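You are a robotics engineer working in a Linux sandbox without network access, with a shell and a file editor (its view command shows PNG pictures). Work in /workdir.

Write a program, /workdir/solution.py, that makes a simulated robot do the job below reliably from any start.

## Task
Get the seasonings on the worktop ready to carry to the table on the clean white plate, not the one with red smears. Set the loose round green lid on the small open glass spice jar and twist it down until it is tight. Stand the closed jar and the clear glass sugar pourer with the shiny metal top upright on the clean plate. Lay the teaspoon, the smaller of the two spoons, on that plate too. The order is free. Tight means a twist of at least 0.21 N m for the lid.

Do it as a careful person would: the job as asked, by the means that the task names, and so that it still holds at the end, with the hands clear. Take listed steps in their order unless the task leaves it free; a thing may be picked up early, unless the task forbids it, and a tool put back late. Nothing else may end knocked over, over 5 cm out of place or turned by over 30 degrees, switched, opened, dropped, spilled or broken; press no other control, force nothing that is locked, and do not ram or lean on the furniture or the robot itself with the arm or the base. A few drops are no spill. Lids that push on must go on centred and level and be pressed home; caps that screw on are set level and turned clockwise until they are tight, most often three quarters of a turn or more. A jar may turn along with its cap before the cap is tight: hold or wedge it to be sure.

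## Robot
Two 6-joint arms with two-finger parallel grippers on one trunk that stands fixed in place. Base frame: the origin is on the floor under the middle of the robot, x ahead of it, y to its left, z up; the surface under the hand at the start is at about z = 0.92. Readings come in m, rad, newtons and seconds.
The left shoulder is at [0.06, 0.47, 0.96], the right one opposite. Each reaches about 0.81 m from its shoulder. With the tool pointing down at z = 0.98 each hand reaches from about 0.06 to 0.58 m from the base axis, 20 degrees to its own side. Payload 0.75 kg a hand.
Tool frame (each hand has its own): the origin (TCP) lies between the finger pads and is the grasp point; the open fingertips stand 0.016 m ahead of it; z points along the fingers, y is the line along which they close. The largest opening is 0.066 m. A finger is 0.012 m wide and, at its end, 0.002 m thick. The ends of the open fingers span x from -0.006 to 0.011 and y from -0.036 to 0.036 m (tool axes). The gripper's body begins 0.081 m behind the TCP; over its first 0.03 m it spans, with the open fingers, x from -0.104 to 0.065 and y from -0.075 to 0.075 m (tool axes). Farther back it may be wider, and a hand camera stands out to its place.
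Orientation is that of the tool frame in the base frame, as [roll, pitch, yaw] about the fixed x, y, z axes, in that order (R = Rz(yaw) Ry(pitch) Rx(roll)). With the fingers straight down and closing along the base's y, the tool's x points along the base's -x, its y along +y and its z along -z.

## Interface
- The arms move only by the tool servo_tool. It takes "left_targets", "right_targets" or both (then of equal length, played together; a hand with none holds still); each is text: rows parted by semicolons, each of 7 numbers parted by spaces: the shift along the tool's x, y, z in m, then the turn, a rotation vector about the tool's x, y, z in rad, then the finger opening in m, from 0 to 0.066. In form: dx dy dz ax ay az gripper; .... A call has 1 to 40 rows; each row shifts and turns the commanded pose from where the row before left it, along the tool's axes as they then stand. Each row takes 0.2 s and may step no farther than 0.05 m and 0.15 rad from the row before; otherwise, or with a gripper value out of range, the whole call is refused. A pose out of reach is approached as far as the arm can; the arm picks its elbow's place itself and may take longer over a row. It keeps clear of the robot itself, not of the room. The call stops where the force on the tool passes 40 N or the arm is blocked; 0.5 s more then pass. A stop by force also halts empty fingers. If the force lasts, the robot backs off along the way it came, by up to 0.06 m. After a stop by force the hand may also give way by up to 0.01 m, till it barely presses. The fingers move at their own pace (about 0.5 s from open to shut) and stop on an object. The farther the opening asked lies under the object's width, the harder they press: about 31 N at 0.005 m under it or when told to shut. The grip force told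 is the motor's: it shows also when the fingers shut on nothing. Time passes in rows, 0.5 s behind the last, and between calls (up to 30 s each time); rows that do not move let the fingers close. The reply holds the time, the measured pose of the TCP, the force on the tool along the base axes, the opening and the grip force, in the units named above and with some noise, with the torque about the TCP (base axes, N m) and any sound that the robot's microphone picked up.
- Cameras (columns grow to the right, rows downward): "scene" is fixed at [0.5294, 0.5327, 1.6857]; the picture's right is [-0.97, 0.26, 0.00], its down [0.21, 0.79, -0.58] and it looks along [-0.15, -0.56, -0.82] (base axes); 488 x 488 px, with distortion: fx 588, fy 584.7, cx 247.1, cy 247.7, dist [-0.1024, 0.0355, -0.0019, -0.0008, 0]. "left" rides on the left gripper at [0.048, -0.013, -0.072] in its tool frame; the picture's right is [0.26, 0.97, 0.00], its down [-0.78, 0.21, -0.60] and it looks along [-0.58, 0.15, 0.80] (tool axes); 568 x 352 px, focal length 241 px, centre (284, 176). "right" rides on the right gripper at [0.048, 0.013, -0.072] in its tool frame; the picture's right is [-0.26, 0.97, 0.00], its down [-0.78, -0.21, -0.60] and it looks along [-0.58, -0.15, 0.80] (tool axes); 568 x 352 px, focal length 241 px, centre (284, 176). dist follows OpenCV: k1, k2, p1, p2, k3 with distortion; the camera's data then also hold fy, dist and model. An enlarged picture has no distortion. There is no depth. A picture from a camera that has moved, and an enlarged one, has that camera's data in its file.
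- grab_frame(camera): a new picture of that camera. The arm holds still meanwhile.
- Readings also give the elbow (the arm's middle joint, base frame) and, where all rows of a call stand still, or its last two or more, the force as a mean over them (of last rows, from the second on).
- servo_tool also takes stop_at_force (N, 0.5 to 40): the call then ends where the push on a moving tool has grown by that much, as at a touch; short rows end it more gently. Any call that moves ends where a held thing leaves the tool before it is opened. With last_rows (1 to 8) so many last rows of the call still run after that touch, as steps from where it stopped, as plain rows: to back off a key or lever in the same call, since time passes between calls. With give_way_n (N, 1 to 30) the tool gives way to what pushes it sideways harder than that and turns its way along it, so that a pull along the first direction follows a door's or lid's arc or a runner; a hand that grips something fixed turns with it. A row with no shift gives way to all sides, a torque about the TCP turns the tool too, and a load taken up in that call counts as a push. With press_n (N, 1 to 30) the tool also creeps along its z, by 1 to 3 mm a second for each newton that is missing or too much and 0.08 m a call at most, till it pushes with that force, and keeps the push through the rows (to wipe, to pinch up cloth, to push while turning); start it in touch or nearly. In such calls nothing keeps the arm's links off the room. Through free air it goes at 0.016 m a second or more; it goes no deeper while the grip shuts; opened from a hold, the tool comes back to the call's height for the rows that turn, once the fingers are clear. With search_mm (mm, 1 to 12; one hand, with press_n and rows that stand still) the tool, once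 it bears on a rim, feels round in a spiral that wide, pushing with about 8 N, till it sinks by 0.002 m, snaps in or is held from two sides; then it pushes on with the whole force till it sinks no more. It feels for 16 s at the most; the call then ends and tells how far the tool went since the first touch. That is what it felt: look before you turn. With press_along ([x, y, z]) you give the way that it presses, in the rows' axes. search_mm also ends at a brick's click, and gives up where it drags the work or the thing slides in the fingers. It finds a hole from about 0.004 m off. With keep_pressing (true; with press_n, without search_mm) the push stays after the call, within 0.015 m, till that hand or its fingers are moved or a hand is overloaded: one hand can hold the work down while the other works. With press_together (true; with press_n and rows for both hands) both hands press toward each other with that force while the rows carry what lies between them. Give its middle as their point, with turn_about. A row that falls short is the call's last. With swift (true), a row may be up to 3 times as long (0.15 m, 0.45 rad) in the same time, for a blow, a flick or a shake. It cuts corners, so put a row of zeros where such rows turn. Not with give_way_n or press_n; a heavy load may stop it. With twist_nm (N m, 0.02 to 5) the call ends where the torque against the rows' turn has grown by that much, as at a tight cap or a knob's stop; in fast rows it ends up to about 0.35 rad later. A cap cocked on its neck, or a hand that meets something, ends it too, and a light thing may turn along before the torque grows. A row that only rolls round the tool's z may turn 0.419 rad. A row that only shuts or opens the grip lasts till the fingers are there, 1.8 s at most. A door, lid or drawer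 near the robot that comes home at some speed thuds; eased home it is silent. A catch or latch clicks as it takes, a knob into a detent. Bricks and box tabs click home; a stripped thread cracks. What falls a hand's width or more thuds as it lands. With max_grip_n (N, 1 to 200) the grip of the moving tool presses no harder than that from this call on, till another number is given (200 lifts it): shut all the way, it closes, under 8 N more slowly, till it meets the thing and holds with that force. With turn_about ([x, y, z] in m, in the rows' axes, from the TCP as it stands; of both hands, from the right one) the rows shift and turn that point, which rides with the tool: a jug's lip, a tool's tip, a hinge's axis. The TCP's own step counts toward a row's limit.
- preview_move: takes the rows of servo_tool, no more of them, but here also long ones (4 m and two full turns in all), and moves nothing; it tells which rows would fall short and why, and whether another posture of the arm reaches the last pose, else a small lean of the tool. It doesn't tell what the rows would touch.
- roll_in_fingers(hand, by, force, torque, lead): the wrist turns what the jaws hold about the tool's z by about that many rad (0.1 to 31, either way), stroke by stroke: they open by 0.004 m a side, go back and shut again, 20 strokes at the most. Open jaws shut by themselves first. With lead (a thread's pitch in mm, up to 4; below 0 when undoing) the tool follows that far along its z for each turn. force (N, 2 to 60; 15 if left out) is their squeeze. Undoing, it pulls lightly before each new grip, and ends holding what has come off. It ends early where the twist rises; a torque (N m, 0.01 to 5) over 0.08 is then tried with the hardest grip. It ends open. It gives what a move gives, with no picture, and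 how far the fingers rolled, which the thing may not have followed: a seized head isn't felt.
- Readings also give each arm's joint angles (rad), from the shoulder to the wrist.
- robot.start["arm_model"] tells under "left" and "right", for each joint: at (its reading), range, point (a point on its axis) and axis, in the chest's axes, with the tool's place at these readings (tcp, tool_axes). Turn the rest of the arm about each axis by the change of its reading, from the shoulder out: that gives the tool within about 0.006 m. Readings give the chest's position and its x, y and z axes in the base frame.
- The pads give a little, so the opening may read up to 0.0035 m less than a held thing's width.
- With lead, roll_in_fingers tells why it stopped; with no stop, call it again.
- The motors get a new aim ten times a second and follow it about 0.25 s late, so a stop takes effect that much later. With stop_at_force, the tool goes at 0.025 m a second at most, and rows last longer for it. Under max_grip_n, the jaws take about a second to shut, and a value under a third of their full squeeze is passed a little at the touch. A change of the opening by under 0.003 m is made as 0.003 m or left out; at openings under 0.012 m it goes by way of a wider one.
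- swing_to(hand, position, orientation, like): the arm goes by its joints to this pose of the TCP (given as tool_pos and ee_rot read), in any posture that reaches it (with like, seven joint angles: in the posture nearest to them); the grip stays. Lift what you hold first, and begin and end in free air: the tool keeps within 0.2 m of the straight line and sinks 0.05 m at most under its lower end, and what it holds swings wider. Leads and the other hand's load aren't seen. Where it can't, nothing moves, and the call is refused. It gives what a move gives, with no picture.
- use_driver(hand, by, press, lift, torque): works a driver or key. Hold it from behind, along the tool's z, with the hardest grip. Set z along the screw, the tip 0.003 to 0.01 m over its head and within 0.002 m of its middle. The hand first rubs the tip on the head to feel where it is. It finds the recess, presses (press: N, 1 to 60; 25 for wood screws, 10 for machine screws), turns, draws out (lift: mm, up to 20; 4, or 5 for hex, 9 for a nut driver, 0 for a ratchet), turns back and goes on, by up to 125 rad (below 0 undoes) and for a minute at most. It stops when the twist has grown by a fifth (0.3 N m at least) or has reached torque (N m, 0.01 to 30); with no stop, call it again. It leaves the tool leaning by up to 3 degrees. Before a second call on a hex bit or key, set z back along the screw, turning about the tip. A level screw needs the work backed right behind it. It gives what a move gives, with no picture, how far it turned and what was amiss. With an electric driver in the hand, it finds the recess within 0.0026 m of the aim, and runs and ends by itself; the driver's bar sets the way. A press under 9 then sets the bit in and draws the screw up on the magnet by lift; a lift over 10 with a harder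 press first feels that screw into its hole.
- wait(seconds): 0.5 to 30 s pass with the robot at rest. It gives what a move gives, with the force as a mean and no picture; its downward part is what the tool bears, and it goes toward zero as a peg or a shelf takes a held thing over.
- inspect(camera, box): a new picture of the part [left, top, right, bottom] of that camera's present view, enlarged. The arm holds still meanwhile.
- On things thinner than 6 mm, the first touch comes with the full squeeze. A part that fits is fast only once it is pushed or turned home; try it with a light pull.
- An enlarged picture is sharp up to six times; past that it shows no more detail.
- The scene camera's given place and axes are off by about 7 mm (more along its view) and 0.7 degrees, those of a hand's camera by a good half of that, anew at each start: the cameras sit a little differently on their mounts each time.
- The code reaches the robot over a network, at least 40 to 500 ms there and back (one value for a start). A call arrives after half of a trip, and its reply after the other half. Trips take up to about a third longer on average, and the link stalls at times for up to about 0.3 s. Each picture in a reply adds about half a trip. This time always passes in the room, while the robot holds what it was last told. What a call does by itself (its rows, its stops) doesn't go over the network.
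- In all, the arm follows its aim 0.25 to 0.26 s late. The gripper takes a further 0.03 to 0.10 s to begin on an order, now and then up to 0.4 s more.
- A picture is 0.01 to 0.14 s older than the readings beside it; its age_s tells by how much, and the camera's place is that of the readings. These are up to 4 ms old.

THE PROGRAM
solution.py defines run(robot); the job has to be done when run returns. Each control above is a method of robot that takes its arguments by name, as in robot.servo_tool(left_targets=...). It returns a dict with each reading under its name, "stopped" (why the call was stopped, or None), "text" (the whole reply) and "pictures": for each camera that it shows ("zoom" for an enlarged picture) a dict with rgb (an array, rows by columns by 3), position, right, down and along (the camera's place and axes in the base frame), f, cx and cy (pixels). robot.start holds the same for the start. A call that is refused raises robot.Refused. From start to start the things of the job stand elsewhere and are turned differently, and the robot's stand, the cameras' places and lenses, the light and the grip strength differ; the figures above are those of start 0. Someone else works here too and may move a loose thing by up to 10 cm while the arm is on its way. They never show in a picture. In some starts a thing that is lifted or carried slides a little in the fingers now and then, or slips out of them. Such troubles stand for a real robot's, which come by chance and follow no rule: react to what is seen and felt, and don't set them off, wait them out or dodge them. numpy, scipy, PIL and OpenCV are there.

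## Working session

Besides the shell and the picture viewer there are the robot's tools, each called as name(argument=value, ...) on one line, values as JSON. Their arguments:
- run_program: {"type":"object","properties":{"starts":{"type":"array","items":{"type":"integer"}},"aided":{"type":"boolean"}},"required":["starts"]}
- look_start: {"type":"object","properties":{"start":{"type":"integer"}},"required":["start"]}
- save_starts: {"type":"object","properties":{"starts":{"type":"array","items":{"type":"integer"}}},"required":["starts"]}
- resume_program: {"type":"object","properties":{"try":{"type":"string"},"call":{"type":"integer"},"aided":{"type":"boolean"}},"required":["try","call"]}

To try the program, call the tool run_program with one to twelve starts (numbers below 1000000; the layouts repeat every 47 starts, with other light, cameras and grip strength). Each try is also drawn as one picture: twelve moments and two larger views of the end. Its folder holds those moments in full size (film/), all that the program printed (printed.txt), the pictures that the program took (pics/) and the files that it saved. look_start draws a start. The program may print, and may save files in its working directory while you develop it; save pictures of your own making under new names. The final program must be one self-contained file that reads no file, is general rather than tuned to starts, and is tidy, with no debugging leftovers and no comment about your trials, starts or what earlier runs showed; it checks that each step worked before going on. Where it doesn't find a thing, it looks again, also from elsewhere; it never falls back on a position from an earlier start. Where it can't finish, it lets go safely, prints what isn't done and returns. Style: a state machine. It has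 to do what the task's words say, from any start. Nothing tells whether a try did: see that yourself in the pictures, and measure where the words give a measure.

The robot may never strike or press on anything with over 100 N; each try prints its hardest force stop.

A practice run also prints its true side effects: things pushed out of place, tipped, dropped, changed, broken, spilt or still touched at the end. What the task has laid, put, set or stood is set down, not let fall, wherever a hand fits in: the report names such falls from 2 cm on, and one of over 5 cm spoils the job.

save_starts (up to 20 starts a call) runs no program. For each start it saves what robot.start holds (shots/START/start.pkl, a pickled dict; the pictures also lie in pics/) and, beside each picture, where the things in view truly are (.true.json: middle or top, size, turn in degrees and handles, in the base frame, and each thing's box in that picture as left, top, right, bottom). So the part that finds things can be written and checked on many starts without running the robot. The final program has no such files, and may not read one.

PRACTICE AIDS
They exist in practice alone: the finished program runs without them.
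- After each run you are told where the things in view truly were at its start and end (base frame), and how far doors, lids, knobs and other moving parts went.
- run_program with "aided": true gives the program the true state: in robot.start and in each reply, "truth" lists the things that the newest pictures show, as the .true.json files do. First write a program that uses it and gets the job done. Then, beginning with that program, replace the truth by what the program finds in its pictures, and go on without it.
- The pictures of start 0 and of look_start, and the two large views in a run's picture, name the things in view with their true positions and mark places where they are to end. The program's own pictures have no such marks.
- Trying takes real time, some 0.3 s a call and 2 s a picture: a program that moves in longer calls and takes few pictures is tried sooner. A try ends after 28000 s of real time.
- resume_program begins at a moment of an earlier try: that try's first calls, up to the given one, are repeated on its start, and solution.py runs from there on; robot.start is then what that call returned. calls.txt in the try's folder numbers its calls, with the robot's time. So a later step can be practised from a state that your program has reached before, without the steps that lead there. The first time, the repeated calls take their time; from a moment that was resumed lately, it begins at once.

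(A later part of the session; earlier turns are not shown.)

```bash
cd /workdir; wc -l src/*; cat src/f_job.py
```

```text
  106 src/a_kin.py
  221 src/b_arm.py
  277 src/c_cal.py
  131 src/d_find.py
  382 src/e_plan.py
  548 src/f_job.py
 1665 total
# ---------------------------------------------------------------- seeing and handling

# Poses of the hands for looking: azimuth toward the middle, reach, height, pitch, roll.
SURVEY = [(0.45, 0.32, 1.19, 0.0, -0.6), (0.57, 0.44, 1.13, 0.0, -1.6), (0.9, 0.42, 1.19, 0.15, -0.6),
          (1.05, 0.48, 1.13, 0.17, 0.0), (0.85, 0.51, 1.19, 0.5, 0.4), (0.75, 0.56, 1.13, 0.5, -0.2),
          (0.75, 0.45, 1.12, 0.0, 0.6), (0.5, 0.42, 1.19, 0.15, 1.2), (0.7, 0.36, 1.12, 0.6, 0.0)]
PARKED = (0.9, 0.19, 1.27, 0.45, 0.25)
THINGS = ("plate", "jar", "pourer", "lid", "spoon")
WEIGHTS = {"spoon": 0.02, "lid": 0.01, "jar": 0.1, "pourer": 0.25}
WIDTHS = {"spoon": (0.0011, 0.012), "lid": (0.031, 0.043), "jar": (0.036, 0.047), "pourer": (0.015, 0.036)}
# How far from its last place the teaspoon is sought: a spoon beyond that is the other one.
STRAY = {"spoon": 0.22}
# A jar that has slid down in the fingers would push the plate: it is checked at these distances from the plate's middle.
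RIM_STOPS = (0.09, 0.135)
SLIDES = np.arange(0, 0.042, 0.002)


class Trouble(Exception):
    """A step didn't work out as planned."""


def station(arm, azimuth, reach, height, pitch, roll):
    side = 1 if arm.side == "left" else -1
    position = SHOULDER[arm.side] * [1, 1, 0] + reach * heading(-side * azimuth) + height * UP
    return pose(position, tool_axes(-side * azimuth, pitch, side * roll))


class Worker:
    """The two arms and the cameras, with what they know of the scene: finds things and moves them."""

    def __init__(self, robot):
        self.robot = robot
        self.arms = self.left, self.right = Arm(robot, "left"), Arm(robot, "right")
        self.camera, self.scene = SceneCamera(), Scene()
        self.held = None
        self.doubts = {}
        self.false_alarms = collections.Counter()
        self.viewpoints = itertools.cycle([0.0, 0.12, -0.12])

    def trace(self, *a, **k):
        pass

    def look(self, owner, around=None, radius=0.0, arms=None):
        """A view without what the arms cover; enlarged to a radius round a place, if one is given."""
        if around is None:
            picture = self.robot.grab_frame(camera=owner.side)["pictures"][owner.side]
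        else:
            ring = [[*around[:2], TABLE] + radius * heading(a) + rise * UP for a in range(7) for rise in (0, 0.1)]
            picture = self.robot.inspect(camera=owner.side, box=owner.plain_view.box_round(ring))["pictures"]["zoom"]
        hulls = [hull for arm in arms or self.arms
                 for hull in arm.finger_hulls() + ([] if arm is owner else arm.body_hulls())]
        view = View(owner, picture, hulls, around is not None)
        if around is None:
            owner.plain_view = view
        return view

    def watch(self, place, radius):
        """Enlarged views of a place from the scene camera and from the parked hands."""
        return [self.look(owner, place, radius) for owner in (self.camera, *filter(self.is_parked, self.arms))]

    def look_round(self):
        """Views of the worktop from the hands' stations, which differ each time, and from the scene camera."""
        views, turn = [], next(self.viewpoints)
        for arm in self.arms:
            for azimuth, *rest in SURVEY:
                self.travel(arm, station(arm, azimuth + turn, *rest))
                views.append(self.look(arm))
            self.park(arm)
        self.look(self.camera)
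        return views + self.watch([0.45, 0.0], 0.3)

    def unblocked(self, views, name, place):
        """The views without the parts where other things stand in front of this one."""
        middle = np.array([place[0], place[1], TABLE])
        frames = {other: self.scene.frame(other) for other in ("jar", "pourer") if other in self.scene.places}
        if self.held:
            frames[self.held.name] = self.held.arm.tool @ np.linalg.inv(self.held.grasp)
        frames.pop(name, None)
        return [view.without([skin(other, frame) for other, frame in frames.items() if name == "plate"
                              or np.linalg.norm(frame[:3, 3] - view.eye) < np.linalg.norm(middle - view.eye)])
                for view in views]

    def search(self, name, views, near, within):
        """The score and the place of the best match for a thing, on the worktop or on the plate."""
        scene, kind, fits = self.scene, self.scene.looks(name), []
        places = [near] + find(kind, views, near, within)
        if name != "plate" and "plate" in scene.places and scene.off_plate_centre(near) < within + 0.08:
            places += find(kind, views, scene.places["plate"], 0.09, PLATE_PROFILE[1][0] + 0.002)
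        for place in places:
            clear = self.unblocked(views, name, place)
            place = refine(kind, place, clear, scene.floor(name, place))
            fits.append((match(kind, place[None], clear, 0.004, scene.floor(name, place))[0][0], place))
        return max(fits, key=lambda fit: fit[0] + 0.04 * (fit is fits[0]))

    def review(self, arm, focus, skip=None):
        """Checks the things against new pictures; tells whether all are where they were."""
        scene, views, same = self.scene, self.watch(focus, 0.17) + [self.look(arm)], True
        for name in [name for name in THINGS if name in scene.places]:
            old = scene.places[name]
            clear = self.unblocked(views, name, old)
            (score,), (seen,) = match(scene.looks(name), old[None], clear, 0.004, scene.floor(name, old))
            self.trace("review", thing=name, seen=seen, score=score, place=old)
            if seen < 0.5 or score > (0.12 if scene.on_plate(name) else 0.55) or name == skip:
                continue
            margin = 0.15 * (1 + self.false_alarms[name])
            better, new = self.search(name, clear, old, 0.13)
            if better > max(SURE[name], score + margin) and np.linalg.norm((new - old)[:2]) > 0.007:
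                self.trace("moved", thing=name, score=score, new=better, shift=(new - old) * 1000)
                scene.shift(name, new)
            elif score > 0.25 - margin:
                continue
            self.doubts[name], same = old, False
        return same

    def go(self, arm, targets, pace):
        if not arm.glide(targets, pace):
            raise Trouble(f"the {arm.side} arm was stopped: {arm.reply['stopped']}")

    def travel(self, arm, target):
        """Goes up and then over the things to a pose."""
        if target is None or arm.solve(target) is None:
            raise Trouble(f"the place is out of the {arm.side} arm's reach")
        high = above(arm, arm.tool)
        if high is not None and high[2, 3] > arm.tool[2, 3] + 0.01:
            self.go(arm, [high], 0.025)
        arm.grip = OPEN
        arm.anchor()
        if not arm.swing(target):
            raise Trouble(f"the {arm.side} arm was stopped: {arm.reply['stopped']}")

    def is_parked(self, arm):
        return np.linalg.norm(difference(station(arm, *PARKED), arm.tool)[:3]) < 0.04

    def park(self, *arms):
        for arm in arms:
            if not self.is_parked(arm):
                self.travel(arm, station(arm, *PARKED))

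    def approach(self, arm, tool, skip=None):
        """Brings a hand to its stand-off before a grasp; tells whether all is still as it was planned for."""
        near = stand_off(tool)
        self.travel(arm, above(arm, near))
        if not self.review(arm, tool[:3, 3], skip):
            return False
        self.go(arm, [near], 0.02)
        return self.review(arm, tool[:3, 3], skip)

    def take(self, name, arm, grasp, place):
        """Closes a hand on a thing from its stand-off."""
        tool = self.scene.frame(name, place) @ grasp
        arm.grip = OPENINGS[name]
        self.go(arm, [tool @ pose([0, 0, -0.02]), tool], 0.008)
        miss = arm.settle(tool)
        self.trace("at grasp", thing=name, miss=difference(arm.tool, tool), place=place)
        if miss > 0.005:
            raise Trouble(f"the hand didn't get to the {name}")
        arm.set_grip(0)
        self.trace("shut", thing=name, width=arm.width, miss=difference(arm.tool, tool))
        self.check_hold(name, arm)

    def pick_up(self, move):
        self.take(move.name, move.arm, move.grasp, move.start)
        self.held, move.arm.load = move, WEIGHTS[move.name]
        del self.scene.places[move.name]

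    @staticmethod
    def holds(name, arm):
        return WIDTHS[name][0] < arm.width < WIDTHS[name][1]

    def check_hold(self, name, arm):
        if not self.holds(name, arm):
            raise Trouble(f"the {name} isn't in the fingers as it should be")

    def release(self, arm, opening):
        arm.load = 0.0
        arm.set_grip(opening)
        self.go(arm, [arm.tool @ pose([0, 0, -0.02]), stand_off(arm.tool)], 0.01)

    def allow_for_slide(self):
        """Sees whether the held jar has slid down in the fingers, and raises the rest of its way by as much."""
        move = self.held
        foot = (move.arm.tool @ np.linalg.inv(move.grasp))[:3, 3]
        views = self.watch(foot, 0.12) + [self.look(move.arm)]
        scores = np.array([match(self.scene.looks("jar"), foot[None] * [1, 1, 0], views, 0.003, foot[2] - TABLE - slide)[0][0]
                           for slide in SLIDES])
        slide = SLIDES[scores.argmax()]
        self.trace("slide", thing="jar", slide=slide, best=scores.max(), none=scores[:3].max())
        if slide < 0.007 or scores.max() < scores[:3].max() + 0.03:
            return False
        move.grasp, move.way = shifted(move.grasp, slide * UP), [shifted(tool, slide * UP) for tool in move.way]
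        return True

    def carry_along(self, way):
        """Carries the held thing; the jar with stops before and on the plate's rim."""
        move, legs = self.held, [way]
        if move.name == "jar":
            feet = (np.array(way) @ np.linalg.inv(move.grasp))[:, :3, 3]
            legs = np.split(way, np.flatnonzero(np.diff(np.digitize(self.scene.off_plate_centre(feet), RIM_STOPS))) + 1)
        for leg in legs:
            self.go(move.arm, leg, 0.012)
            self.check_hold(move.name, move.arm)
            if move.name == "jar" and self.allow_for_slide() and leg is not legs[-1]:
                raise Trouble("the jar has slid in the fingers")

    def carry_to(self, goals):
        """Carries the held thing along its way, and on to another goal if the things there have moved."""
        move = part = self.held
        for _ in range(3):
            self.carry_along(part.way)
            self.trace("carried", thing=move.name, width=move.arm.width, miss=difference(move.arm.tool, part.way[-1]))
            if self.review(move.arm, part.goal):
                return part.goal
            planner = Planner(self.scene, move.name)
            part = planner.deliver(move.arm, part.goal, move.grasp, planner.best_reaches(move.arm, goals(), move.grasp, 3))
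            if part.arm is None:
                break
            move.way = move.way + part.way
        raise Trouble(f"there is no way to set the {move.name} down")

    def set_down(self, place):
        name, arm = self.held.name, self.held.arm
        tool = self.scene.frame(name, place) @ self.held.grasp
        self.go(arm, [shifted(tool, 0.008 * UP)], 0.006)
        arm.settle(shifted(tool, 0.008 * UP), 0.002)
        arm.glide([shifted(tool, -0.003 * UP)], 0.003)
        self.trace("down", thing=name, width=arm.width, miss=difference(arm.tool, tool))
        self.scene.places[name], self.doubts[name], self.held = place, place, None
        self.release(arm, OPENINGS[name])
        self.trace("placed", thing=name, goal=place)

    def let_go(self):
        """Takes a held thing back the way it came and sets it down, then takes both hands away."""
        move = self.held
        if move and self.holds(move.name, move.arm):
            here = np.argmin([np.linalg.norm(tool[:3, 3] - move.arm.tool[:3, 3]) for tool in move.way])
            self.go(move.arm, move.way[here::-1], 0.012)
            self.set_down(move.start)
        elif move:
            self.scene.places[move.name], self.held = move.arm.tool[:3, 3] * [1, 1, 0], None
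            move.arm.load = 0.0
        for arm in (self.right, self.left):
            arm.anchor()
            if arm.tool[2, 3] < TABLE + 0.17:
                self.release(arm, max(arm.grip, min(arm.width + 0.02, OPEN)))
            self.park(arm)

    def transfer(self, name, goals, arms, bound=TOO_COSTLY):
        """Carries a thing to one of the goals; tells whether there was a way to try it."""
        move = Planner(self.scene, name).move(arms, goals(), bound)
        self.trace("plan", thing=name, cost=move.cost, arm=move.arm and move.arm.side, goal=move.goal, grasp=move.grasp)
        if move.arm is None:
            return False
        self.park(self.right if move.arm is self.left else self.left)
        if self.approach(move.arm, self.scene.frame(name, move.start) @ move.grasp):
            self.pick_up(move)
            self.set_down(self.carry_to(goals))
        return True

    def bring(self, name, goals):
        """One move toward a thing's goals: straight there, nearer to the left hand, or a neighbour out of the way."""
        scene = self.scene
        for bound in (5.0, TOO_COSTLY):
            if self.transfer(name, goals, self.arms, bound):
                return
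            if name in RELAY_REACH and self.transfer(name, lambda: relay_spots(scene, self.left, name), self.arms, bound):
                return
        near = [(np.linalg.norm((place - scene.places[name])[:2]), other) for other, place in scene.places.items()
                if other not in (name, "plate") and not scene.on_plate(other)]
        for distance, other in sorted(near):
            if distance < 0.25 and self.transfer(
                    other, lambda: spots_apart(scene, *self.arms, other, name, distance + 0.06), self.arms):
                return
        raise Trouble(f"there is no free way for the {name}")


# ---------------------------------------------------------------- the job

# While it turns the lid, the right hand keeps its fingers this far round from the left hand's housing.
FINGER_BERTH = 0.7
# Torques (N m) beyond that of the free thread: the lid begins to bind, is tight, and is well past that.
BINDING, TIGHT, VERY_TIGHT = 0.11, 0.23, 0.36
# A lid that is tight after a smaller turn than this is cocked on the neck.
LEAST_TWIST = 3.0
# Heights at which the lid's lower edge may be while it is on the jar; over the last one it rests on the rim.
LID_HEIGHTS, LID_HIGH = np.arange(0.085, 0.105, 0.001), 0.0965
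# The left hand's pads centre the jar between them; along its fingers, the lid is tried at these offsets.
SEAT_OFFSETS = (0.0, 0.0, 0.005, -0.005, 0.01, -0.01)
# How often a state may be entered.
PATIENCE = collections.defaultdict(lambda: 8, survey=3, choose=80, look_again=40, ready_jar=16, seat_lid=20, twist_lid=20)


class Job(Worker):
    """The state machine: each state is a method that does one step and returns the next state."""

    def __init__(self, robot):
        super().__init__(robot)
        self.visits = collections.Counter()
        self.lid_move, self.seat_offsets = None, iter(())
        self.torques, self.turned, self.tight = [0.08] * 3, 0.0, False

    def stroke(self):
        """The right wrist's angle at the start of a stroke on the lid, and the stroke's length."""
        jar = self.scene.places["jar"]
        start = self.right.azimuth(jar) - self.left.azimuth(jar) - np.pi / 2 + FINGER_BERTH
        return start, min(np.pi - 2 * FINGER_BERTH, JOINT_HIGH[5] - 0.15 - start)

    def cap_pose(self, place, floor, turn=0.0):
        """The right hand's pose for a lid at a place and height, so far into a stroke."""
        return pose([place[0], place[1], TABLE + floor], rot_z(self.right.azimuth(place) - self.stroke()[0] - turn)) @ CAP_HOLD

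    def see_lid(self, place, floors):
        """Finds the lid over the jar with both hands' cameras: its place and height."""
        self.left.note(self.right.reply)
        score, seen_at, floor = fit_lid(place, [self.look(self.left), self.look(self.right, arms=[self.right])], floors)
        self.trace("lid", thing="lid", score=score, shift=(seen_at - place) * 1000, floor=floor, place=seen_at)
        if score < 0.15:
            raise Trouble("the lid isn't where it should be")
        return seen_at, floor

    def undone(self):
        """The parts of the job that are still to do, in their order, by the state that does each."""
        parts = {"lay_spoon": ("the teaspoon on the plate", self.scene.on_plate("spoon")),
                 "ready_jar": ("the lid tight on the jar", self.scene.capped and self.tight),
                 "stand_jar": ("the jar on the plate", self.scene.on_plate("jar")),
                 "stand_pourer": ("the sugar pourer on the plate", self.scene.on_plate("pourer"))}
        return {state: words for state, (words, done) in parts.items() if not done}

    def survey(self):
        """Calibrates arms and cameras, finds the things and charts the clutter."""
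        self.park(*self.arms)
        views = self.look_round()
        calibrated = calibrate(views, self.arms)
        self.scene.places = {}
        for name in THINGS:
            score, place = self.search(name, views, np.array([0.45, 0, 0]), 1.0)
            self.trace("found", thing=name, score=score, place=place)
            if score > SURE[name]:
                self.scene.places[name] = place
        self.scene.chart(views)
        self.trace("surveyed", ok=calibrated)
        return "choose" if calibrated and len(self.scene.places) == len(THINGS) else "survey"

    def choose(self):
        if self.doubts:
            return "look_again"
        return next(iter(self.undone()), "check")

    def look_again(self):
        """Finds the things whose places are in doubt, from the parked hands or else from all stations."""
        scene, all_round = self.scene, None
        self.park(*self.arms)
        for name in [name for name in THINGS if name in self.doubts]:
            old, hint = self.doubts[name], scene.places[name]
            views = self.watch(hint, 0.15)
            score, place = self.search(name, views, hint, 0.13)
            self.trace("again", thing=name, score=score, shift=(place - hint) * 1000, place=place)
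            if score < SURE[name]:
                all_round = all_round or self.look_round()
                score, place = self.search(name, all_round + views, hint, STRAY.get(name, 1.0))
                self.trace("again", thing=name, score=score, shift=(place - hint) * 1000, place=place)
            if score < SURE[name]:
                print(f"The {name} can't be found, or it doesn't stand upright.")
                del scene.places[name]
                return "finish"
            scene.places[name] = place
            del self.doubts[name]
            if old is not hint:
                self.false_alarms[name] += np.linalg.norm((place - old)[:2]) < 0.005
        return "choose"

    def lay_spoon(self):
        self.bring("spoon", lambda: plate_goals(self.scene, "spoon"))
        return "choose"

    def ready_jar(self):
        """Brings jar and lid to places where both hands can work on them."""
        scene = self.scene
        here = work_cost(scene, *self.arms, scene.places["jar"])
        if here > min([cost for _, cost in work_spots(scene, *self.arms)], default=0) + (3.0 if scene.capped else 1.0):
            self.bring("jar", lambda: work_spots(scene, *self.arms))
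        elif not scene.capped and (here > 6 or not Planner(scene, "lid").picks([self.right], [(CAP_HOLD, TOO_COSTLY - 6)])):
            self.bring("lid", lambda: lid_spots(scene, self.right))
        else:
            return "steady_jar"
        return "choose"

    def steady_jar(self):
        """The left hand takes hold of the jar where it stands."""
        self.park(self.right)
        place = self.scene.places["jar"]
        if not self.approach(self.left, steady_cost(self.scene, self.left, place)[1]):
            return "choose"
        self.take("jar", self.left, STEADY_HOLD, np.r_[place[:2], self.left.azimuth(place)])
        self.scene.places["jar"] = place = (self.left.tool @ np.linalg.inv(STEADY_HOLD))[:3, 3] * [1, 1, 0]
        if not self.scene.capped:
            return "take_lid"
        self.travel(self.right, self.cap_pose(place, 0.15))
        self.right.grip = OPENINGS["lid"]
        return "twist_lid"

    def take_lid(self):
        planner, arm, jar = Planner(self.scene, "lid"), self.right, self.scene.places["jar"]
        planner.others = np.r_[planner.others, np.insert(apply(self.left.tool, HAND_POINTS), 2, 0.005, 1)]
        picks = planner.picks([arm], [(CAP_HOLD, 0.0)])
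        if not picks or work_cost(self.scene, self.left, arm, jar) > TOO_COSTLY:
            raise Trouble("the lid can't be taken where it lies now")
        tool = self.scene.frame("lid", picks[0][3]) @ CAP_HOLD
        if not self.approach(arm, tool, skip="jar"):
            return "recover"
        over = self.cap_pose(jar, 0.118)
        high = shifted(tool, (over[2, 3] - tool[2, 3]) * UP)
        while arm.solve(high, 0.04) is None and arm.reach(high[:3, 3]) > 0.4:
            high = shifted(high, -0.01 * heading(arm.azimuth(high[:3, 3])))
        self.lid_move = Move(0.0, "lid", arm, CAP_HOLD, picks[0][3], jar, [shifted(tool, LIFT * UP), high, over])
        self.pick_up(self.lid_move)
        self.go(arm, self.lid_move.way, 0.014)
        self.seat_offsets = iter(SEAT_OFFSETS)
        return "seat_lid"

    def seat_lid(self):
        """Centres the lid over the jar and presses it down round the neck."""
        arm, offset = self.right, next(self.seat_offsets, None)
        if offset is None:
            raise Trouble("the lid doesn't go over the jar's neck")
        jar = self.scene.places["jar"] + offset * self.left.tool[:3, 2] * [1, 1, 0]
        self.go(arm, [self.cap_pose(jar, 0.11)], 0.006)
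        self.check_hold("lid", arm)
        lid = arm.tool @ np.linalg.inv(CAP_HOLD)
        place, floor = self.see_lid(lid[:3, 3] * [1, 1, 0], lid[2, 3] - TABLE + np.arange(-0.006, 0.004, 0.001))
        aim = shifted(arm.tool, np.r_[(jar - place)[:2], 0.104 - floor])
        self.go(arm, [aim], 0.004)
        arm.settle(aim, 0.0009)
        self.trace("over", thing="lid", miss=difference(arm.tool, aim))
        sank = arm.seek()
        self.trace("sought", thing="lid", miss=difference(arm.tool, aim), sank=sank)
        self.check_hold("lid", arm)
        seated = sank > 0.007 or aim[2, 3] - arm.tool[2, 3] > 0.011
        arm.anchor()
        if seated:
            self.scene.places["jar"], self.scene.capped = jar, True
            arm.grip, arm.load, self.held, self.turned = OPENINGS["lid"], 0.0, None, 0.0
        for _ in range(4):
            self.go(arm, [shifted(arm.tool, 0.025 * UP)], 0.005)
            arm.anchor()
            if not arm.adrift:
                break
        return "twist_lid" if seated else "seat_lid"

    def grip_lid(self, turn=0.0):
        """Closes the right hand on the lid that is on the jar; tells whether the lid sits down on the neck."""
        arm, jar = self.right, self.scene.places["jar"]
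        self.go(arm, [self.cap_pose(jar, LID_SEAT + 0.012, turn)], 0.015)
        place, floor = self.see_lid(jar, LID_HEIGHTS)
        tool = self.cap_pose(place, floor if floor > LID_HIGH else LID_SEAT, turn)
        self.go(arm, [tool], 0.005)
        arm.settle(tool, 0.001)
        arm.set_grip(0)
        self.check_hold("lid", arm)
        return floor < LID_HIGH

    def leave_lid(self):
        self.right.set_grip(OPENINGS["lid"])
        self.go(self.right, [shifted(self.right.tool, 0.016 * UP)], 0.008)

    def twist_lid(self):
        """One stroke of the wrist, clockwise, that ends early when the lid is tight."""
        arm, room, twists, firm = self.right, self.stroke()[1], [], False
        if not self.grip_lid() and self.turned < LEAST_TWIST:
            return "undo_lid"
        arm.glide([shifted(arm.tool, -0.003 * UP)], 0.003)
        while room > 0.02 and not firm:
            binding = self.torques[-1] - np.median(self.torques) > BINDING
            step = min(0.05 if binding or not twists else 0.2, room)
            self.torques.append(arm.roll(step))
            room, self.turned = room - step, self.turned + step
            twists.append(self.torques[-1] - np.median(self.torques))
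            firm = min(twists[-2:]) > VERY_TIGHT or (len(twists) > 9 and np.median(twists[-9:]) > TIGHT)
        self.trace("stroke", thing="lid", torques=[int(100 * t) for t in self.torques[-len(twists):]], turned=self.turned)
        if firm and self.turned < LEAST_TWIST:
            return "undo_lid"
        self.leave_lid()
        if not firm:
            return "twist_lid"
        self.tight = True
        self.park(arm)
        self.release(self.left, OPEN)
        self.doubts["jar"] = self.scene.places["jar"]
        return "choose"

    def undo_lid(self):
        """Turns back a lid that binds too early or rests on the rim, and lifts it off for another try."""
        arm = self.right
        while self.turned > 0:
            back = min(self.turned + 0.3, self.stroke()[1])
            self.leave_lid()
            self.grip_lid(back)
            arm.roll(-back)
            self.turned -= back - 0.2
        self.held, self.scene.capped, self.torques = self.lid_move, False, [0.08] * 3
        self.go(arm, [shifted(arm.tool, 0.022 * UP)], 0.004)
        return "seat_lid"

    def stand_jar(self):
        self.bring("jar", lambda: plate_goals(self.scene, "jar"))
        return "choose"

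    def stand_pourer(self):
        self.bring("pourer", lambda: plate_goals(self.scene, "pourer"))
        return "choose"

    def recover(self):
        """Lets go of everything, sees whether the lid is on the jar, and doubts every place."""
        scene = self.scene
        self.let_go()
        if len(scene.places) + scene.capped < len(THINGS):
            return "survey"
        if not self.tight:
            jar = scene.places["jar"]
            lid = scene.places.pop("lid", jar)
            scene.capped = fit_lid(jar, self.watch(jar, 0.1), LID_HEIGHTS)[0] > SURE["lid"]
            if not scene.capped:
                scene.places["lid"] = lid
        self.doubts = {name: self.doubts.get(name, place) for name, place in scene.places.items()}
        return "choose"

    def check(self):
        """A last look at the plate and all that is on it."""
        self.doubts = dict(self.scene.places)
        return "choose" if self.look_again() == "choose" and self.undone() else "finish"

    def work(self, state="survey"):
        while state != "finish" and self.visits[state] < PATIENCE[state]:
            self.trace("state", state=state)
            self.visits[state] += 1
            try:
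                state = getattr(self, state)()
            except Exception as trouble:
                self.trace("trouble", text=__import__("traceback").format_exc())
                print(f"In {state}: {trouble}.")
                state = "recover"
        with contextlib.suppress(Trouble, self.robot.Refused):
            self.let_go()
        for words in self.undone().values():
            print(f"Not done: {words}.")


def run(robot):
    Job(robot).work()
```

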